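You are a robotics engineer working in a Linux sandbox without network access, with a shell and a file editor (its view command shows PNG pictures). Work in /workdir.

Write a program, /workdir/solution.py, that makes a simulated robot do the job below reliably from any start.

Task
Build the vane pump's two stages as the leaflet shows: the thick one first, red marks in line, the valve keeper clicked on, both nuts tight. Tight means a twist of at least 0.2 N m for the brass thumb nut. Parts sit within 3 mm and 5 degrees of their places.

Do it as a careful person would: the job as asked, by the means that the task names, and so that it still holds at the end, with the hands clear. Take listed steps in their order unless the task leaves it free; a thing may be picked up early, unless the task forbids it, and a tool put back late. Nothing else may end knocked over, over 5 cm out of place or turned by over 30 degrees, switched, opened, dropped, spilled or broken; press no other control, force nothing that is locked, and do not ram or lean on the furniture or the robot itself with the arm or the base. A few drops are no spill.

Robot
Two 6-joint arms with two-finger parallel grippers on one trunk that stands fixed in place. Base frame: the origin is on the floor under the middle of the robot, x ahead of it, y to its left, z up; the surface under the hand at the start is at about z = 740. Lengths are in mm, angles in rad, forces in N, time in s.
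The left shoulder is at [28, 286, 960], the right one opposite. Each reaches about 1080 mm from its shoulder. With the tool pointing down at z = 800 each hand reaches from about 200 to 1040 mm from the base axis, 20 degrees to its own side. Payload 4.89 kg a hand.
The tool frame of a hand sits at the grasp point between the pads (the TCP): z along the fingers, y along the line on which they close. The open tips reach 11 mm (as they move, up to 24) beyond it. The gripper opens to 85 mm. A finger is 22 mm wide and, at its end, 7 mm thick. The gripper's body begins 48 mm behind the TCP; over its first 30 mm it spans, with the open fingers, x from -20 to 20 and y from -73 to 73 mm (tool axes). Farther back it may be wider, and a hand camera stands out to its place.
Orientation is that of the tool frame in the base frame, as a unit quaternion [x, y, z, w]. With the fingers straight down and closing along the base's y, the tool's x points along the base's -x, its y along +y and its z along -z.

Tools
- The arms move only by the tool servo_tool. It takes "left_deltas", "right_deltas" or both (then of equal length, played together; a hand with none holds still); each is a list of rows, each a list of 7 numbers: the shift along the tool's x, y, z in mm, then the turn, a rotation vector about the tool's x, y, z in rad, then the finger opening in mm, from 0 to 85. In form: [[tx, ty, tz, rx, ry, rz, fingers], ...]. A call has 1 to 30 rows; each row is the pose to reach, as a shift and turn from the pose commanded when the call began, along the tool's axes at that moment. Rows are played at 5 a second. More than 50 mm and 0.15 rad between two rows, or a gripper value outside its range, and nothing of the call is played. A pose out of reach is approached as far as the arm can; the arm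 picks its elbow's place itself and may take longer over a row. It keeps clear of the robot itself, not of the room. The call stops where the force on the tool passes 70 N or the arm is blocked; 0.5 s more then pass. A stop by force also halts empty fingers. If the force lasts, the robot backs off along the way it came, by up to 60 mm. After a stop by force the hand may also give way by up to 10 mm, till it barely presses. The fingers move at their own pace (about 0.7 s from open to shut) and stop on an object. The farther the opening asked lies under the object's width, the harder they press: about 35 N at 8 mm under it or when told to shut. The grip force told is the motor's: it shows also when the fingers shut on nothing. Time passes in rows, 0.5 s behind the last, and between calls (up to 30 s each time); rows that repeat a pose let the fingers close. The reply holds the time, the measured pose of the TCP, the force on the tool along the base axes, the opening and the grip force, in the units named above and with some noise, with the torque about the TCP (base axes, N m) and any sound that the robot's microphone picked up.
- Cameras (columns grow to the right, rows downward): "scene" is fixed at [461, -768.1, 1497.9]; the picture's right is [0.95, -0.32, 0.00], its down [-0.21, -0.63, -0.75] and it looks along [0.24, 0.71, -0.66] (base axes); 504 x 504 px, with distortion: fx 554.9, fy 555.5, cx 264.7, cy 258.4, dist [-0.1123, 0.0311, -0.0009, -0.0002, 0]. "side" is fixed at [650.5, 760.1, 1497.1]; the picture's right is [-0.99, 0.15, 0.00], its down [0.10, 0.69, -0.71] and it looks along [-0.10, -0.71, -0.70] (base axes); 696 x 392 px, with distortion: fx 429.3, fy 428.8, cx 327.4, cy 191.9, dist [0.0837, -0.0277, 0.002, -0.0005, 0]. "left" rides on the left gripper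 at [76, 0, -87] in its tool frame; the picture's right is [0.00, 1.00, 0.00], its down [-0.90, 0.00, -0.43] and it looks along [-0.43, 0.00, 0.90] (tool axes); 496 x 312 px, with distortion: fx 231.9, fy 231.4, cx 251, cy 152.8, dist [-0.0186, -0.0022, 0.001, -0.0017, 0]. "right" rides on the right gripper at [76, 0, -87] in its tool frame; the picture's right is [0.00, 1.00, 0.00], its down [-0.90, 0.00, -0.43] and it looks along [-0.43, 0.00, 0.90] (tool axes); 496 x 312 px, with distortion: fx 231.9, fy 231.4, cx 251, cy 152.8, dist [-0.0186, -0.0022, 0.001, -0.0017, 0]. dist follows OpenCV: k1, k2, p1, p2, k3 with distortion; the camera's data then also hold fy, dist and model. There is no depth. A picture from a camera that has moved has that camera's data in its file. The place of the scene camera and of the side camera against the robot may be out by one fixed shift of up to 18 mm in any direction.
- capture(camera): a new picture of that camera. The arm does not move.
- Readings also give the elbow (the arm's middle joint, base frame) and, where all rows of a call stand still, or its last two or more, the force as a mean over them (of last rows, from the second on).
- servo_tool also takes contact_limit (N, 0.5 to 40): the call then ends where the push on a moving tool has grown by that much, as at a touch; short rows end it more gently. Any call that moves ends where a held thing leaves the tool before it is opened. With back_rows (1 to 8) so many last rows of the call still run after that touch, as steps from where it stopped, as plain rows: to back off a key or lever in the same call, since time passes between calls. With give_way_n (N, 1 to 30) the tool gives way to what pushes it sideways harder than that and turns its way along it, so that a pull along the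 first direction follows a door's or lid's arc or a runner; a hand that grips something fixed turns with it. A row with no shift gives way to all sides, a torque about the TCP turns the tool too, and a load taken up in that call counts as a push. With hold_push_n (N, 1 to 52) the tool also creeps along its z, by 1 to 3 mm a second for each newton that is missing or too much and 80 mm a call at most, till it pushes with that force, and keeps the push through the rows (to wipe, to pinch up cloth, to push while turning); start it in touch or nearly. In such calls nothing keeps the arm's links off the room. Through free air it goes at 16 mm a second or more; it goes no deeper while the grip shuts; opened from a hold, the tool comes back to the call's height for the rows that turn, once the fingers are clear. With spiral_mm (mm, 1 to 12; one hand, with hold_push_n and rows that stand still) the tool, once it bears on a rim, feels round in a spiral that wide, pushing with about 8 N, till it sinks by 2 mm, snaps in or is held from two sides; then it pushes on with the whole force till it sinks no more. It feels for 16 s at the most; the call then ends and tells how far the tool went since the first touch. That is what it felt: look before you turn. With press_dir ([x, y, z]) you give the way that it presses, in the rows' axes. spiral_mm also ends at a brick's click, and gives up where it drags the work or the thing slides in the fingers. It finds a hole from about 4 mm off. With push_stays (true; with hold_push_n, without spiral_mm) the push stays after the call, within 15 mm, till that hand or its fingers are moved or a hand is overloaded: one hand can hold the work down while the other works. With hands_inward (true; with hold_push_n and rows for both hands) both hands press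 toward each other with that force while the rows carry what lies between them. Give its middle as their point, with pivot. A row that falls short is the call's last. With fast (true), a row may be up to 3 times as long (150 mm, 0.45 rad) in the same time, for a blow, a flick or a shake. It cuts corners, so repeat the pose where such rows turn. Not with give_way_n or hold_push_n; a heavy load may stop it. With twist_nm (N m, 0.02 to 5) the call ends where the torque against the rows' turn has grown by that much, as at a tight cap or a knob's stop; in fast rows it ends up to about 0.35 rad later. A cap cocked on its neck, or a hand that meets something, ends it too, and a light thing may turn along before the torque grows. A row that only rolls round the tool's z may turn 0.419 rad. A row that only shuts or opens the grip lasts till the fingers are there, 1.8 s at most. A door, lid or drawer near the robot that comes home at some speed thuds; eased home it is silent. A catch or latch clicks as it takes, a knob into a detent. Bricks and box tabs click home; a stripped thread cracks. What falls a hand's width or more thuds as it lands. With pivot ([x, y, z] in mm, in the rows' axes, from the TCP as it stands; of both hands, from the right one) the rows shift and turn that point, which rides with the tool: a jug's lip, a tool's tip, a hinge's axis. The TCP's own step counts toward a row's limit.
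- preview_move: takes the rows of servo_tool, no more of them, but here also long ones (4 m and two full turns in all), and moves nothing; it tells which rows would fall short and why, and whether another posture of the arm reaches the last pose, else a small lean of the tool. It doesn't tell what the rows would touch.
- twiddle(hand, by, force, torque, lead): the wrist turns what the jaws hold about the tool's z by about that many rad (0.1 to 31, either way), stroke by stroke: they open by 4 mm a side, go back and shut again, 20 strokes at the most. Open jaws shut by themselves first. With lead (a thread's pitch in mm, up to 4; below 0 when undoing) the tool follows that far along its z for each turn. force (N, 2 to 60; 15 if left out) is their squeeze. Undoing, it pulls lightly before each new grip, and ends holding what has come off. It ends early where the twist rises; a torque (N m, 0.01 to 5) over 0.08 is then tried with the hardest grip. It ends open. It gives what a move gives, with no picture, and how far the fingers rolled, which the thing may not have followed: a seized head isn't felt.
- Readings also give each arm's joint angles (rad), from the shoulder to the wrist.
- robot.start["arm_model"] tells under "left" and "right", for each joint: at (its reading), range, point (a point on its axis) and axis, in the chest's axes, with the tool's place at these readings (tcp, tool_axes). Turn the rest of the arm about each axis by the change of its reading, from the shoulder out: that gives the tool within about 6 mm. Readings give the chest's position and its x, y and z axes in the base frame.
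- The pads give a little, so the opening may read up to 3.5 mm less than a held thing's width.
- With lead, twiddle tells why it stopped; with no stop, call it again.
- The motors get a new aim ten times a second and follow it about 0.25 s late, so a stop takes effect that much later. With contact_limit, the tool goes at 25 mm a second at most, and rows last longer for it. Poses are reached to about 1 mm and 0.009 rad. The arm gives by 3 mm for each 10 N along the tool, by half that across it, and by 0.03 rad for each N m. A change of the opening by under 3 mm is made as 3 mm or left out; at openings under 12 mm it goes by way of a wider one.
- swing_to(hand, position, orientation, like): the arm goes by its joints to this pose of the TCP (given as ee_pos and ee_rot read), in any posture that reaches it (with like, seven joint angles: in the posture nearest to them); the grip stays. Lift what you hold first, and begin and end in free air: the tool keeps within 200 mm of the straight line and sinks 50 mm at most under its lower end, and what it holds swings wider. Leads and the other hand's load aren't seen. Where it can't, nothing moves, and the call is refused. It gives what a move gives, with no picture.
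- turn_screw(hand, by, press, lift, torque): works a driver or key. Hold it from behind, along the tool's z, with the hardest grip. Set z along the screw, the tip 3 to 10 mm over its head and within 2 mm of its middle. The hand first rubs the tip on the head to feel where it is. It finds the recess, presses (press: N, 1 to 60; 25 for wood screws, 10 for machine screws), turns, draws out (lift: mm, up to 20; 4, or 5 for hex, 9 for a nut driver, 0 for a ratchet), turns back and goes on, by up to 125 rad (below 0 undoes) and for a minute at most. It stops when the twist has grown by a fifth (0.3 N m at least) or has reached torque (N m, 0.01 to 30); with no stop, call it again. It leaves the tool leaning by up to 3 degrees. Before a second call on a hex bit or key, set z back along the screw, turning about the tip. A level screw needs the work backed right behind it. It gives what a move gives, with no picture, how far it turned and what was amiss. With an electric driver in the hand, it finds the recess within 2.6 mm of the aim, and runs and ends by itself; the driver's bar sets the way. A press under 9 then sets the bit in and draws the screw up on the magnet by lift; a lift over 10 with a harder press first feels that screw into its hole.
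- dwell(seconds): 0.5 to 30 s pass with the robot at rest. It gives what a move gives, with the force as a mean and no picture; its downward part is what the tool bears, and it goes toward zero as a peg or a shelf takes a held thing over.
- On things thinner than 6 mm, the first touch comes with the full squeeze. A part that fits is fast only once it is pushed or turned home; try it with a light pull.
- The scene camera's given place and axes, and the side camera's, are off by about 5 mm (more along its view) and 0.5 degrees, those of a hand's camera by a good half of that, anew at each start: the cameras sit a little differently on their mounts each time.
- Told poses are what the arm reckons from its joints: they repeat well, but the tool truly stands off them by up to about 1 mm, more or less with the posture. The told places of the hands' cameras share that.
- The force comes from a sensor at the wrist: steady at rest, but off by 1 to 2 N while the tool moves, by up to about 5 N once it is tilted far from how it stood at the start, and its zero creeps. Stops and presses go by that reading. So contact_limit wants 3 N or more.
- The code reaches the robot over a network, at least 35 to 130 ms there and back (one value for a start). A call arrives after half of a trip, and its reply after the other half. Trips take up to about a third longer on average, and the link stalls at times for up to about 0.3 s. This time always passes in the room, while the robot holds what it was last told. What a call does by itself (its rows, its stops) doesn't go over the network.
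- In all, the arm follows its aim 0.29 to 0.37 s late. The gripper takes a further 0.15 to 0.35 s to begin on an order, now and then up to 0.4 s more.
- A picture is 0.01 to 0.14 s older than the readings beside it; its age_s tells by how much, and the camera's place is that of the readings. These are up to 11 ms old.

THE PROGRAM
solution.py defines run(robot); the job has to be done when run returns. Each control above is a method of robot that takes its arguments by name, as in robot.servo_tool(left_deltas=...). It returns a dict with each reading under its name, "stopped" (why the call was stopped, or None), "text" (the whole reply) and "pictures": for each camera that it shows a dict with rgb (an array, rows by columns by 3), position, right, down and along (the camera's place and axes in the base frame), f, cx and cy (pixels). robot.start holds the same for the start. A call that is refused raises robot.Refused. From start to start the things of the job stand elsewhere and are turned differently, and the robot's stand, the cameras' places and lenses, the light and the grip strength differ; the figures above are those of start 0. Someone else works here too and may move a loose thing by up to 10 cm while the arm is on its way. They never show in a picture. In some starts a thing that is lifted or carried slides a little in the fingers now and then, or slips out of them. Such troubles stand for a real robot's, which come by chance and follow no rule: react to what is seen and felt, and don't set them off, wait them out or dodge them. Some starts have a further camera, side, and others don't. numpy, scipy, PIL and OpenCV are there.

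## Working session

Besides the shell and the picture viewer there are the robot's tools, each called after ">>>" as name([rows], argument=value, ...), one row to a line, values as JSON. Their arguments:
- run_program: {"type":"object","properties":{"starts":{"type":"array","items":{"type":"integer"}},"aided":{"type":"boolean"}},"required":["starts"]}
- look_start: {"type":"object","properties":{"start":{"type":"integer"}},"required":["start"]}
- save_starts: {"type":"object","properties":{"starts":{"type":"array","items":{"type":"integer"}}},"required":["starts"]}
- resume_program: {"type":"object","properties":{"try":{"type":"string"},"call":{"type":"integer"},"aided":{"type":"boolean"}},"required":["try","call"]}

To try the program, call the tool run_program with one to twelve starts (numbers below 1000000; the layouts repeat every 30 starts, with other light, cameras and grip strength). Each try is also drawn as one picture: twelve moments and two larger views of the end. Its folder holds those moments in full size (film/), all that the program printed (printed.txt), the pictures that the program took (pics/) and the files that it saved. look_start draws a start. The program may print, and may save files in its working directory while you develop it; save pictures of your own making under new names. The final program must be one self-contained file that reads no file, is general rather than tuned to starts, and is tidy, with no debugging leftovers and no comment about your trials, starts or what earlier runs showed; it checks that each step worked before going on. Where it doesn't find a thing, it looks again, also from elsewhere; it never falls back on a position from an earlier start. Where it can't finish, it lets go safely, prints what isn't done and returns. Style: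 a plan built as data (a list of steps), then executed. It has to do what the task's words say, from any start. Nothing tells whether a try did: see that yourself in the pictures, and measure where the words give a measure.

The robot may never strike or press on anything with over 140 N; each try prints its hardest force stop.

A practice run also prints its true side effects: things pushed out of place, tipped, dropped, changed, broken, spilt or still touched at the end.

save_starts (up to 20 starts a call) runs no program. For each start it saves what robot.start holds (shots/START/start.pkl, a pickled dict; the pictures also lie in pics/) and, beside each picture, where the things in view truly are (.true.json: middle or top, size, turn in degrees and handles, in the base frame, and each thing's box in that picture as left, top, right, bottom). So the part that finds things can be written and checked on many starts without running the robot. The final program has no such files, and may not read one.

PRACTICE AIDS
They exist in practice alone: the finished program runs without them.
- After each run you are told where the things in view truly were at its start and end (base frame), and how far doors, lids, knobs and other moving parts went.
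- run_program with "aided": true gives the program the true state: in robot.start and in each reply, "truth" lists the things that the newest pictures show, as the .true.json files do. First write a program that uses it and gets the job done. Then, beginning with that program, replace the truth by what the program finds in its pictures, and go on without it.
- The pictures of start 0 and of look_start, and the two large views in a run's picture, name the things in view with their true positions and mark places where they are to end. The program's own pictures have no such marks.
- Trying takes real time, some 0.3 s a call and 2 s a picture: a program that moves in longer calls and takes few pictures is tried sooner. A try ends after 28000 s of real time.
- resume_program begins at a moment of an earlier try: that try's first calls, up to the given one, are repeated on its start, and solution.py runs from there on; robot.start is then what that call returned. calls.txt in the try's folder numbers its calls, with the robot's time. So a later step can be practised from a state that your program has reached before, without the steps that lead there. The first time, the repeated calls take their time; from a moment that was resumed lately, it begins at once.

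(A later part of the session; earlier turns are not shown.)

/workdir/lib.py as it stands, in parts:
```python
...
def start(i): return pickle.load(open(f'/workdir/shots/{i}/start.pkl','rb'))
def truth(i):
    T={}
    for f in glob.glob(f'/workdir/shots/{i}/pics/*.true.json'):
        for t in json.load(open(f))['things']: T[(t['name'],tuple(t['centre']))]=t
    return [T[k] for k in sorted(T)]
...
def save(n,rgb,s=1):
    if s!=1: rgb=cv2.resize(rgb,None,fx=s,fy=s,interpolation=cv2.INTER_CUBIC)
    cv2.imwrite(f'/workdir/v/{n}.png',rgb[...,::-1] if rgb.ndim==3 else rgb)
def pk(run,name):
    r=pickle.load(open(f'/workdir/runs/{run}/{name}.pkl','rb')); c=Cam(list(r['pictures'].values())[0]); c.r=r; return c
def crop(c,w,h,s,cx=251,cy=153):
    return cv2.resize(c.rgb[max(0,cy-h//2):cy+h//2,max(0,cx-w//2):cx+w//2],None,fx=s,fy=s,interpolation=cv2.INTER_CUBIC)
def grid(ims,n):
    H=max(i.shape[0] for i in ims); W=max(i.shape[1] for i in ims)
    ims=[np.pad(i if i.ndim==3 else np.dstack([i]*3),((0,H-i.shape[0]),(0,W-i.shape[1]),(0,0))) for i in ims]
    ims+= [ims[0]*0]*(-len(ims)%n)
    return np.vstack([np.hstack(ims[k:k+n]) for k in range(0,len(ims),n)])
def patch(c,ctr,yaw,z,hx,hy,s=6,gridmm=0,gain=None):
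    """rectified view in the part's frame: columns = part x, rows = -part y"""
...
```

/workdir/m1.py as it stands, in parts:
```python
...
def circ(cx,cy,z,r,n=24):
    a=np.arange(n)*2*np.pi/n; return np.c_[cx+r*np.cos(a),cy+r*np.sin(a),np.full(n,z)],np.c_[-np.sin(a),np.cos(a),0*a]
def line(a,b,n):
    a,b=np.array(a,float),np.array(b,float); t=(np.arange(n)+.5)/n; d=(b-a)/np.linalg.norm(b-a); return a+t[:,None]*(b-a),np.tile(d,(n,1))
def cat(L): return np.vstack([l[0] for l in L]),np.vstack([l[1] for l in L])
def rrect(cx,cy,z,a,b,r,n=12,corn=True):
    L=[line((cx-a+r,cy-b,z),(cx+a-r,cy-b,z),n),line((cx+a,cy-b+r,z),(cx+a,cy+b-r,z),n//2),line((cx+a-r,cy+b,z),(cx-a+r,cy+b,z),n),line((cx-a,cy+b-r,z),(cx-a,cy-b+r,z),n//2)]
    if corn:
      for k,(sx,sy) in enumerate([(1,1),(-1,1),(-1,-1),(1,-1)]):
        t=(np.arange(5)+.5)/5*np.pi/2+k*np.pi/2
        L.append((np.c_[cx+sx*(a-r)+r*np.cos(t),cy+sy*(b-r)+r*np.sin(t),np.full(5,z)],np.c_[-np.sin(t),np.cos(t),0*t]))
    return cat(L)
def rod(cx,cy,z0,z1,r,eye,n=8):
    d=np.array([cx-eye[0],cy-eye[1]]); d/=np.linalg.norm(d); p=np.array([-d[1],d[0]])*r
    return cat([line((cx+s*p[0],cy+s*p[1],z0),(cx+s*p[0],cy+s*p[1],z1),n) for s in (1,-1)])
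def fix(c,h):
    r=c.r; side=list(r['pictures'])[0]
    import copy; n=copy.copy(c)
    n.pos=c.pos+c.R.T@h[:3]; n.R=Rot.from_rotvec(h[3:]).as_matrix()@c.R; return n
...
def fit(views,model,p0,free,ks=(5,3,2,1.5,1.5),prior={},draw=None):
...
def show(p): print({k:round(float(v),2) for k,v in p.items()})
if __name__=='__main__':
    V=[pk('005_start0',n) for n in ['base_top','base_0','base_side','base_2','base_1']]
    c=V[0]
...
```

```bash
cd /workdir; head -22 runs/006_start0/printed.txt | cut -c1-150; cat > m3.py <<'EOF'
from m1 import *
import sys
def model(p,eye):
    L=[rrect(0,0,p['hz'],p['ha'],p['hb'],p['hr']),circ(p['ox'],0,p['oz'],p['or1']),circ(p['ox'],0,p['oz'],p['or2']),
       rrect(p['lx'],p['ly'],p['lz'],p['la'],p['lb'],1,12,False),rrect(p['px'],0,p['pz'],p['pa'],p['pb'],3,24,False)]
    for s in(1,-1): L.append(rod(s*p['sx'],0,p['hz']+5,130,p['sr'],eye,16))
    return cat(L)
for side in ('left','right'):
    V=[pk('006_start0',side+str(k)) for k in (0,2,4,10,1,3,5,6,7,8,9)]
    p=dict(x=672,y=19,z=740,yaw=-90,px=15,pz=10,pa=120,pb=55,hz=28,ha=50,hb=29,hr=16,ox=82,oz=30,or1=14,or2=9,lx=0,ly=-43,lz=10.3,la=55,lb=7,sx=36,sr=3,h0=0,h1=0,h2=0,h3=0,h4=0,h5=0)
    H='x y z yaw h0 h1 h2 h3 h4 h5'.split()
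    p=fit(V,model,p,H,prior=dict(h0=3,h1=3,h2=3,h3=5,h4=5,h5=5),ks=(8,6,5,4,3,2))
    show({k:p[k] for k in H})
    for c in V: q=fit([c],model,p,['x','y','z','yaw'],ks=(2,1.5)); show({k:q[k] for k in H[:4]})
    p=fit(V,model,p,[k for k in p if k not in('lz',)],prior=dict(h0=3,h1=3,h2=3,h3=5,h4=5,h5=5),draw=side,ks=(2,1.5,1.5))
    show(p)
EOF
python m3.py | grep -v 'med res'
```

```text
left -1.57 [671.6  19.4 909.8] [0.396, 0.646, 0.0, 1.312, 1.958, 1.574, -1.169] None
left -0.8 [672.3  18.8 909.7] [0.396, 0.648, 0.0, 1.309, 1.958, 1.569, -0.414] None
left 0 [671.8  18.9 910.2] [0.394, 0.648, 0.0, 1.306, 1.951, 1.569, 0.401] None
left 0.8 [671.8  18.8 910. ] [0.398, 0.648, 0.0, 1.306, 1.951, 1.574, 1.197] None
left 1.57 [671.9  19.3 909.9] [0.394, 0.646, 0.0, 1.309, 1.955, 1.567, 1.962] None
left 1.57 [672.2  19.3 960.3] [0.396, 0.606, 0.0, 1.243, 1.848, 1.573, 1.969] None
left 0 [672.   19.4 960.1] [0.396, 0.604, 0.0, 1.246, 1.854, 1.569, 0.396] None
left -1.57 [671.9  18.8 960.2] [0.396, 0.606, 0.0, 1.241, 1.847, 1.567, -1.173] None
85 85.1 [639.7 419.9 751.2] [ 1.2 -0.2  0.9] stopped in row 18 (left hand): the force on the tool changed by as much as was asked; the commanded pose 
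    [639.8 419.9 751.2] [1.08, -0.36, 0.51]
58 58.5 [640.3 420.2 759.8] [0.7 0.1 0.9] stopped in row 14 (left hand): the force on the tool changed by as much as was asked; the commanded pose now
    [640.3 420.2 759.9] [0.57, 0.07, 0.55]
35 35.3 [640.2 419.9 763.8] [-0.1  0.4  1. ] stopped in row 10 (left hand): the force on the tool changed by as much as was asked; the commanded pose 
    [640.2 419.9 763.8] [-0.08, 0.2, 0.51]
14 14.4 [640.1 420.  764.8] [0.3 0.1 1. ] stopped in row 9 (left hand): the force on the tool changed by as much as was asked; the commanded pose now 
    [640.1 420.  764.8] [0.38, 0.19, 0.75]
0 0.0 [640.1 420.  764.5] [0.7 0.  0.5] stopped in row 10 (left hand): the force on the tool changed by as much as was asked; the commanded pose now l
    [640.1 420.  764.6] [0.26, -0.05, 0.4]
time: 79.6
left_ee_pos: [640.1, 420.0, 764.6]
left_ee_rot: [0.0, 1.0, 0.0, 0.0]
left_ft_force: [0.1, -0.2, 0.5]
{'x': 671.7, 'y': 19.35, 'z': 740.85, 'yaw': -90.26, 'h0': 2.05, 'h1': -0.95, 'h2': -1.82, 'h3': 1.33, 'h4': -0.39, 'h5': -3.76}
{'x': 671.74, 'y': 19.28, 'z': 740.86, 'yaw': -90.33}
{'x': 671.63, 'y': 19.33, 'z': 740.87, 'yaw': -90.25}
{'x': 671.74, 'y': 19.45, 'z': 740.7, 'yaw': -90.22}
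{'x': 671.71, 'y': 19.59, 'z': 740.69, 'yaw': -90.26}
{'x': 671.61, 'y': 19.47, 'z': 741.1, 'yaw': -90.29}
{'x': 671.47, 'y': 19.41, 'z': 740.79, 'yaw': -90.19}
{'x': 671.68, 'y': 19.39, 'z': 741.06, 'yaw': -90.23}
{'x': 671.9, 'y': 19.21, 'z': 741.04, 'yaw': -90.22}
{'x': 671.77, 'y': 19.57, 'z': 741.49, 'yaw': -90.27}
{'x': 671.58, 'y': 19.55, 'z': 741.56, 'yaw': -90.13}
{'x': 671.96, 'y': 19.18, 'z': 740.58, 'yaw': -90.26}
{'x': 671.69, 'y': 19.32, 'z': 740.77, 'yaw': -90.34, 'px': 15.22, 'pz': 7.8, 'pa': 121.7, 'pb': 56.1, 'hz': 27.58, 'ha': 50.45, 'hb': 29.29, 'hr': 16.56, 'ox': 82.69, 'oz': 29.84, 'or1': 14.13, 'or2': 9.22, 'lx': -0.05, 'ly': -43.26, 'lz': 10.3, 'la': 55.67, 'lb': 7.26, 'sx': 36.26, 'sr': 2.82, 'h0': 2.15, 'h1': -0.53, 'h2': -3.56, 'h3': 0.06, 'h4': 0.15, 'h5': -4.94}
{'x': 669.85, 'y': 20.96, 'z': 740.23, 'yaw': -90.29, 'h0': 1.22, 'h1': 0.46, 'h2': 3.75, 'h3': 6.33, 'h4': -1.95, 'h5': -1.2}
{'x': 669.84, 'y': 21.02, 'z': 739.99, 'yaw': -90.22}
{'x': 669.68, 'y': 20.96, 'z': 740.31, 'yaw': -90.37}
{'x': 669.72, 'y': 20.91, 'z': 740.09, 'yaw': -90.26}
{'x': 669.87, 'y': 20.87, 'z': 740.81, 'yaw': -90.28}
{'x': 669.83, 'y': 20.95, 'z': 740.32, 'yaw': -90.23}
{'x': 669.71, 'y': 20.81, 'z': 740.27, 'yaw': -90.24}
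{'x': 669.94, 'y': 20.94, 'z': 740.74, 'yaw': -90.26}
{'x': 669.93, 'y': 21.18, 'z': 740.2, 'yaw': -90.38}
{'x': 669.87, 'y': 21.07, 'z': 740.37, 'yaw': -90.35}
{'x': 670.0, 'y': 20.94, 'z': 740.74, 'yaw': -90.26}
{'x': 669.99, 'y': 20.71, 'z': 740.06, 'yaw': -90.28}
{'x': 669.85, 'y': 20.84, 'z': 741.2, 'yaw': -90.28, 'px': 14.62, 'pz': 8.78, 'pa': 119.42, 'pb': 55.09, 'hz': 27.39, 'ha': 49.73, 'hb': 28.86, 'hr': 16.44, 'ox': 81.42, 'oz': 29.39, 'or1': 13.92, 'or2': 8.99, 'lx': -0.11, 'ly': -42.72, 'lz': 10.3, 'la': 54.91, 'lb': 7.18, 'sx': 35.83, 'sr': 2.81, 'h0': 1.0, 'h1': 0.8, 'h2': 4.96, 'h3': 4.86, 'h4': -2.68, 'h5': -1.86}
```

View /workdir/v/left.png

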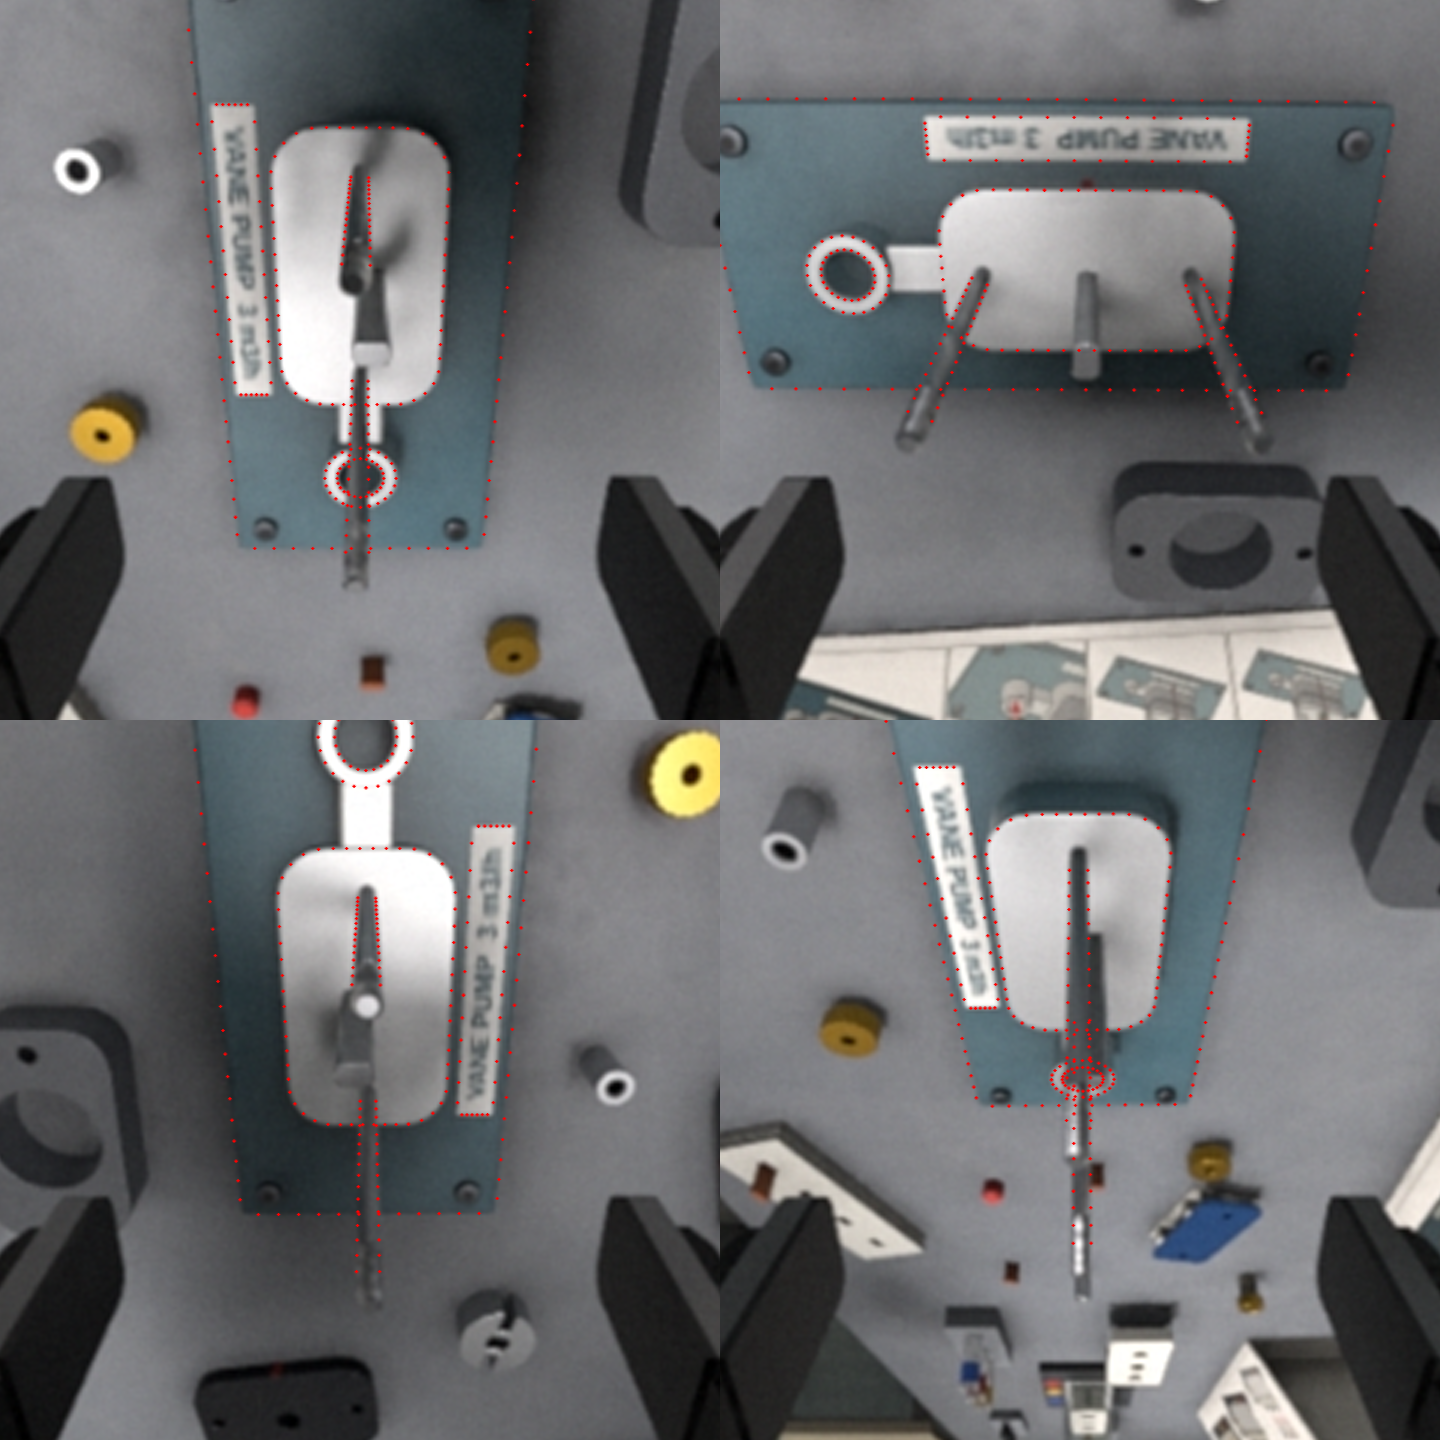

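```bash
cd /workdir; cat > st.py <<'EOF'
from lib import *
def reach(p,sg,z):
    r=np.hypot(p[0]-60,p[1]-420*sg); return np.hypot(np.sqrt(r*r-133.5**2)-100,z+242-960)
for i in range(30):
    T=truth(i); P=np.array([t['centre'] for t in T])
    w=[min(reach(p,1,770),reach(p,-1,770)) for p in P]; k=np.argmax(w)
    D=np.linalg.norm(P[:,None,:2]-P[None,:,:2],axis=2)+np.eye(16)*999
    lv=[j for j,t in enumerate(T) if t['name']=='long vane']; D[lv[0],lv[1]]=D[lv[1],lv[0]]=999
    a,b=np.unravel_index(D.argmin(),D.shape)
    print(i,'reach',round(w[k]),T[k]['name'],P[k],'near',D.min().round(),T[a]['name'],T[b]['name'],[t for t in T if t['tilt']])
ims=[]
for i in (19,10,12,13):
    s=start(i)
    ims+=[s['pictures'][c]['rgb'] for c in ('right','left')]
save('a',grid(ims,2),1.4)
EOF
python st.py
```

```text
0 reach 701 thick stator [794.  77. 753.] near 58.0 short vane spacer sleeve []
1 reach 696 thin rotor [807. 120. 749.] near 70.0 inlet strainer long vane []
2 reach 764 inlet strainer [829.   8. 755.] near 56.0 exhaust valve thick rotor []
3 reach 643 spacer sleeve [717. -53. 753.] near 50.0 short vane valve keeper []
4 reach 651 valve keeper [ 806. -270.  746.] near 47.0 exhaust valve short vane []
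5 reach 668 spacer sleeve [717.   5. 753.] near 59.0 short vane spacer sleeve []
6 reach 702 thick rotor [773.  34. 753.] near 47.0 short vane short vane []
7 reach 728 spacer sleeve [799. -27. 753.] near 38.0 short vane spacer sleeve []
8 reach 714 thick rotor [778.  18. 753.] near 39.0 short vane short vane []
9 reach 709 valve keeper [791. -52. 746.] near 39.0 short vane short vane []
10 reach 793 spacer sleeve [869. -22. 753.] near 47.0 short vane valve keeper []
11 reach 815 spacer sleeve [913.  67. 753.] near 68.0 short vane short vane []
12 reach 521 thick stator [667. 241. 753.] near 61.0 blue oil baffle short vane []
13 reach 771 spacer sleeve [896. 146. 753.] near 69.0 inlet strainer short vane []
14 reach 775 valve keeper [842.  -8. 746.] near 45.0 inlet strainer spacer sleeve []
15 reach 596 exhaust valve [662.  50. 745.] near 40.0 inlet strainer short vane []
16 reach 699 valve keeper [775. -44. 746.] near 66.0 long vane spacer sleeve []
17 reach 774 short vane [868. -66. 749.] near 71.0 thin stator valve keeper []
18 reach 691 spacer sleeve [769. -49. 753.] near 35.0 short vane spacer sleeve []
19 reach 640 spacer sleeve [714. -53. 753.] near 60.0 black middle plate short vane [{'name': 'short vane', 'centre': [386.0, -14.0, 746.0], 'size': [12.0, 5.0, 17.0], 'yaw': -58.0, 'tilt': 90, 'foot_top_z': [740.0, 752.0]}]
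20 reach 680 spacer sleeve [775.  86. 753.] near 39.0 exhaust valve valve keeper []
21 reach 749 thick rotor [909. 301. 753.] near 44.0 exhaust valve valve keeper []
22 reach 615 exhaust valve [661.  15. 745.] near 57.0 short vane spacer sleeve []
23 reach 714 short vane [ 841. -162.  749.] near 72.0 inlet strainer long vane []
24 reach 748 spacer sleeve [809.   5. 753.] near 59.0 short vane spacer sleeve []
25 reach 544 thick stator [670. 182. 753.] near 64.0 exhaust valve spacer sleeve []
26 reach 707 valve keeper [800. -75. 746.] near 71.0 short vane thick rotor []
27 reach 671 exhaust valve [721.  -5. 745.] near 65.0 short vane short vane []
28 reach 674 valve keeper [732.  17. 746.] near 59.0 inlet strainer long vane []
29 reach 663 thin stator [785. 153. 749.] near 59.0 exhaust valve inlet strainer []
```

View /workdir/v/a.png

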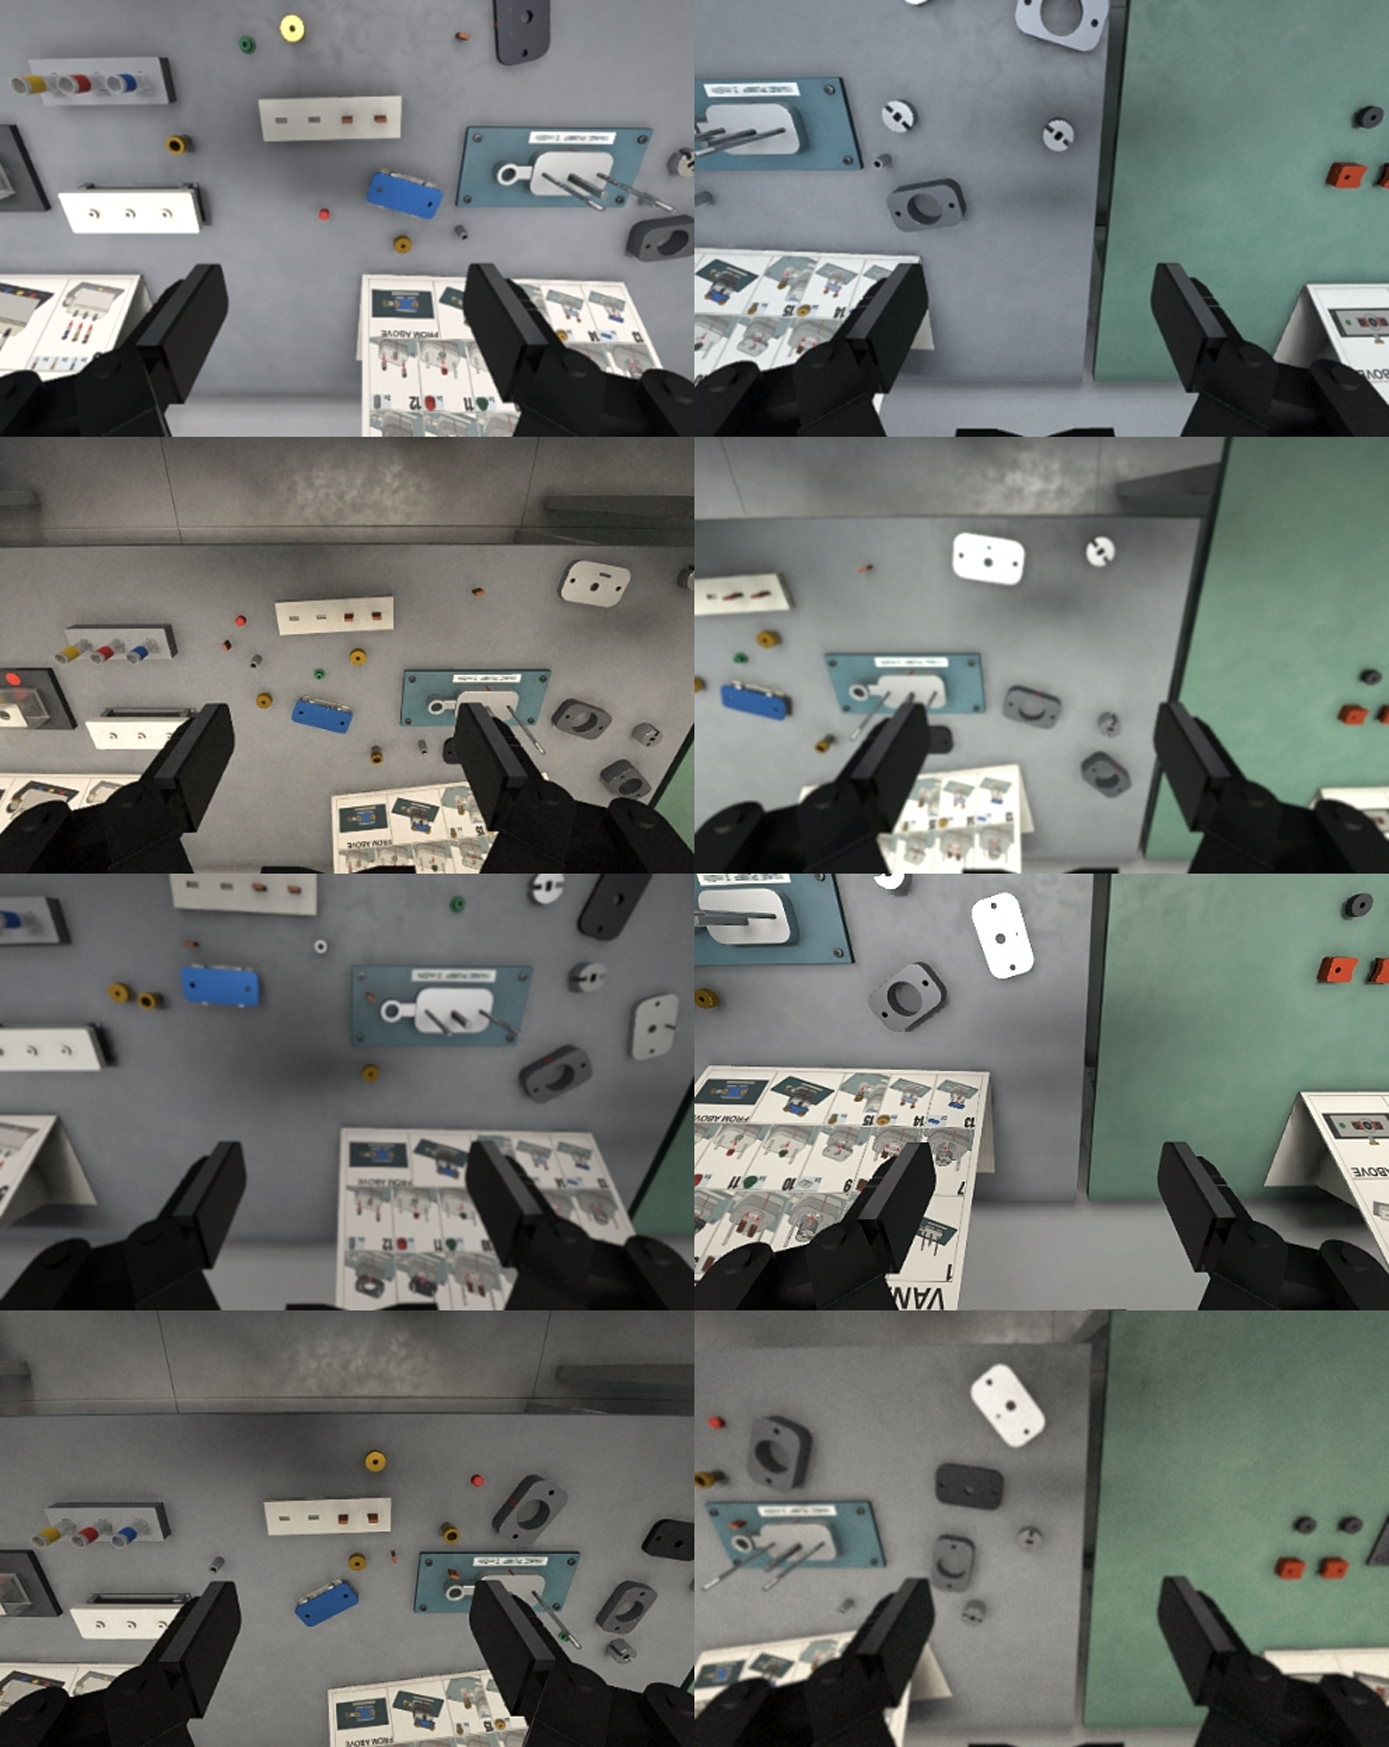

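```bash
cd /workdir; cat > m4.py <<'EOF'
from m1 import *
HL=dict(h0=2.05,h1=-.95,h2=-1.82,h3=1.33,h4=-.39,h5=-3.76); HR=dict(h0=1.22,h1=.46,h2=3.75,h3=6.33,h4=-1.95,h5=-1.2)
def hv(H): return np.array([H['h%d'%i] for i in range(6)])*[1,1,1,.001,.001,.001]
r='005_start0'; d=np.radians
ims=[]
for n,c,y,z,H in [('roK_top',(742,375),-115,766,HL),('roN_top',(610,193),-106,758,HL),('slv_top',(578,56),0,766,HL),('val_top',(487,0),0,751,HL),('nut_top',(560,-35),0,750,HR),('keep_top',(610,-221),0,752,HR),('sv_top',(676,-195),0,757,HR),('str_top',(808,-395),0,770,HR)]:
    ims.append(patch(fix(pk(r,n),hv(H)),c,d(y),z,20,20,9.5,5))
save('a',grid(ims,4))
def run(names,H,model,p,fixed=()):
    p=dict(dict(z=740.5,yaw=0),**p); free=[k for k in p if k not in ('z',)+fixed]; p.update(H)
    q=fit([pk(r,n) for n in names],model,p,free,ks=(4,3,2,1.5,1.5)); show({k:q[k] for k in free})
def rotor(p,e):
    P,T=circ(0,0,p['h'],p['R'],60); k=abs(P[:,1])>4
    L=[(P[k],T[k])]
    for s in (1,-1):
        L+=[line((s*p['s0'],-2,p['h']),(s*p['s0'],2,p['h']),3),line((s*p['f'],-2.5,p['h']),(s*p['f'],2.5,p['h']),4)]
        for t in (1,-1): L.append(line((s*9,t*p['w'],p['h']),(s*16,t*p['w'],p['h']),5))
    P,T=circ(0,0,p['h'],p['r'],24); k=abs(P[:,0])<3; L.append((P[k],T[k]))
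    return cat(L)
for n,x,y,yaw,h in (('roK',742,375,-115,26),('roN',610,193,-106,18)):
    run([n+'_top',n+'_obl'],HL,rotor,dict(x=x,y=y,yaw=yaw,h=h,R=17.7,s0=7,f=4,w=3,r=5.5))
ring=lambda p,e:cat([circ(0,0,p['h'],p['R']),circ(0,0,p['h'],p['r'],12)])
run(['slv_top','slv_obl'],HL,ring,dict(x=578,y=56,h=26,R=7,r=3.7),('yaw',))
run(['nut_top','nut_obl'],HR,ring,dict(x=560,y=-35,h=10,R=12,r=3),('yaw',))
run(['str_top','str_obl'],HR,ring,dict(x=808,y=-395,h=30,R=11,r=7),('yaw',))
run(['val_top','val_obl'],HL,lambda p,e:cat([circ(0,0,p['h'],p['R']),circ(0,0,p['h'],p['r'],12),circ(0,0,p['h2_'],p['R2'])]),dict(x=487,y=0,h=11,R=6,r=3,h2_=3,R2=9.5),('yaw',))
def plate(p,e):
    return cat([rrect(0,0,p['h'],p['a'],p['b'],p['r']),circ(p['s'],0,p['h'],p['sr'],12),circ(-p['s'],0,p['h'],p['sr'],12),circ(0,p['cy'],p['h'],p['cr'])])
run(['end_top','end_obl'],HL,plate,dict(x=527,y=326,yaw=4,h=11,a=46,b=29,r=16,s=36,sr=3.7,cy=3.5,cr=6.4))
run(['mid_top','mid_obl'],HL,plate,dict(x=712,y=251,yaw=8,h=10,a=46,b=29,r=16,s=36,sr=3.7,cy=3.5,cr=6.4))
run(['stN_top','stN_obl'],HL,plate,dict(x=489,y=97,yaw=104,h=18,a=46,b=29,r=16,s=36,sr=3.7,cy=0,cr=22))
run(['baf_top','baf_obl'],HR,lambda p,e:cat([rrect(0,0,p['h'],p['a'],p['b'],p['r']),circ(p['s'],0,p['h'],p['sr'],12),circ(-p['s'],0,p['h'],p['sr'],12)]),dict(x=753,y=-270,yaw=-108,h=18,a=49,b=22,r=8,s=36,sr=3.7))
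save('b',grid([crop(pk('006_start0','left_g0'),496,312,1.5,248,156),crop(pk('006_start0','left_g35'),496,312,1.5,248,156),crop(pk('006_start0','right9'),248,156,3,248,150),crop(pk('006_start0','right10'),248,156,3,248,150),crop(pk('005_start0','baf_obl'),248,156,3,248,150),crop(pk('005_start0','str_top'),248,156,3,372,78)],2))
EOF
python m4.py | grep -v 'med res'
```

```text
Traceback (most recent call last):
  File "/workdir/m4.py", line 21, in <module>
    run([n+'_top',n+'_obl'],HL,rotor,dict(x=x,y=y,yaw=yaw,h=h,R=17.7,s0=7,f=4,w=3,r=5.5))
    ~~~^^^^^^^^^^^^^^^^^^^^^^^^^^^^^^^^^^^^^^^^^^^^^^^^^^^^^^^^^^^^^^^^^^^^^^^^^^^^^^^^^^
  File "/workdir/m4.py", line 11, in run
    q=fit([pk(r,n) for n in names],model,p,free,ks=(4,3,2,1.5,1.5)); show({k:q[k] for k in free})
  File "/workdir/m1.py", line 47, in fit
    s=least_squares(res,[p.get(k,0) for k in free],loss='cauchy',f_scale=k/6,max_nfev=15); p.update(zip(free,s.x))
  File "/workdir/m1.py", line 46, in res
    return np.concatenate([((project(q,c)-t)*n).sum(1)*w for c,(t,n,w) in zip(views,obs)]+[[(q[k]-p0[k])/s*.2 for k,s in prior.items()]])
                             ~~~~~~~~~~~~^~
ValueError: operands could not be broadcast together with shapes (90,2) (94,2) 
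```

View /workdir/v/a.png

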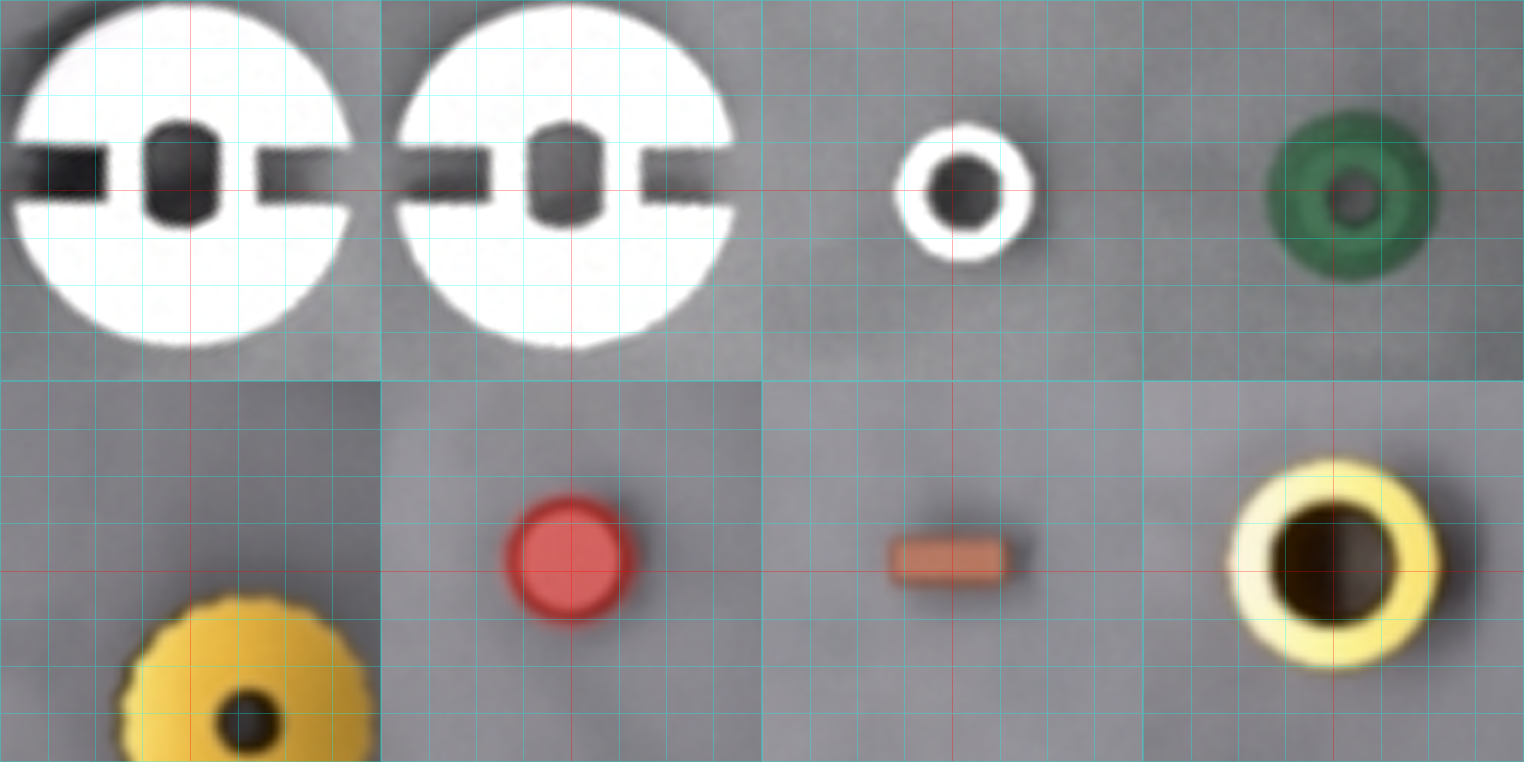

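View /workdir/v/b.png

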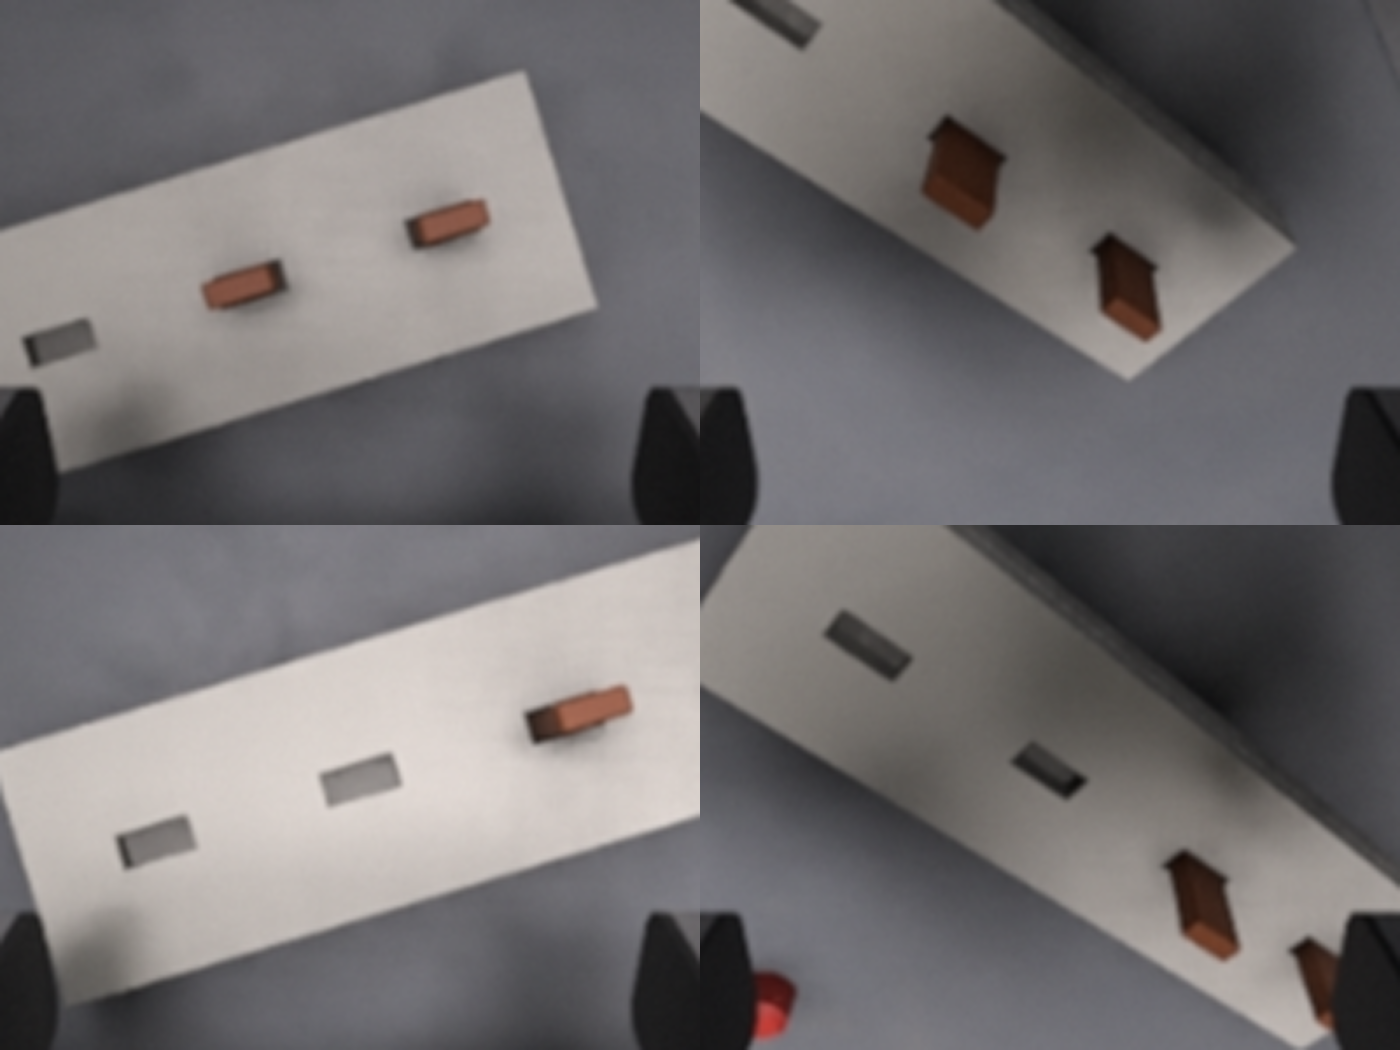

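```bash
cd /workdir; sed -i 's/k=abs(P\[:,1\])>4$/k=abs(T[:,0])>.25/; s/k=abs(P\[:,0\])<3;/k=abs(T[:,1])<.55;/; s/x=560,y=-35,h=10,R=12,r=3/x=544,y=-41,h=10,R=13,r=3.3/; s/dict(x=x,y=y,yaw=yaw/dict(x=x+1.5,y=y,yaw=yaw/' m4.py; sed -i 's/dict(x=544,y=-41/dict(x=566,y=-51/' m4.py; python m4.py | grep -v 'med res'
```

```text
{'yaw': -115.69, 'x': 743.91, 'y': 375.14, 'h': 26.4, 'R': 17.85, 's0': 7.84, 'f': 3.98, 'w': 3.0, 'r': 5.53}
{'yaw': -106.35, 'x': 611.67, 'y': 193.19, 'h': 18.77, 'R': 17.84, 's0': 7.79, 'f': 3.95, 'w': 3.0, 'r': 5.52}
{'x': 579.35, 'y': 55.77, 'h': 27.53, 'R': 6.93, 'r': 3.86}
{'x': 565.1, 'y': -50.67, 'h': 15.09, 'R': 12.58, 'r': 3.3}
{'x': 808.11, 'y': -394.34, 'h': 29.68, 'R': 10.88, 'r': 6.69}
{'x': 489.17, 'y': -0.71, 'h': 12.03, 'R': 5.86, 'r': 3.04, 'h2_': 1.73, 'R2': 9.63}
{'yaw': 3.87, 'x': 529.38, 'y': 325.9, 'h': 12.91, 'a': 45.74, 'b': 28.8, 'r': 16.1, 's': 35.89, 'sr': 3.6, 'cy': 3.58, 'cr': 6.25}
{'yaw': 7.52, 'x': 713.74, 'y': 250.98, 'h': 11.24, 'a': 45.77, 'b': 28.92, 'r': 16.58, 's': 35.7, 'sr': 3.78, 'cy': 3.09, 'cr': 6.2}
{'yaw': 104.03, 'x': 490.53, 'y': 97.04, 'h': 19.11, 'a': 45.4, 'b': 28.49, 'r': 15.92, 's': 35.66, 'sr': 3.65, 'cy': -0.02, 'cr': 21.93}
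{'yaw': -107.95, 'x': 752.81, 'y': -268.92, 'h': 17.31, 'a': 49.15, 'b': 22.02, 'r': 8.08, 's': 36.16, 'sr': 3.64}
```

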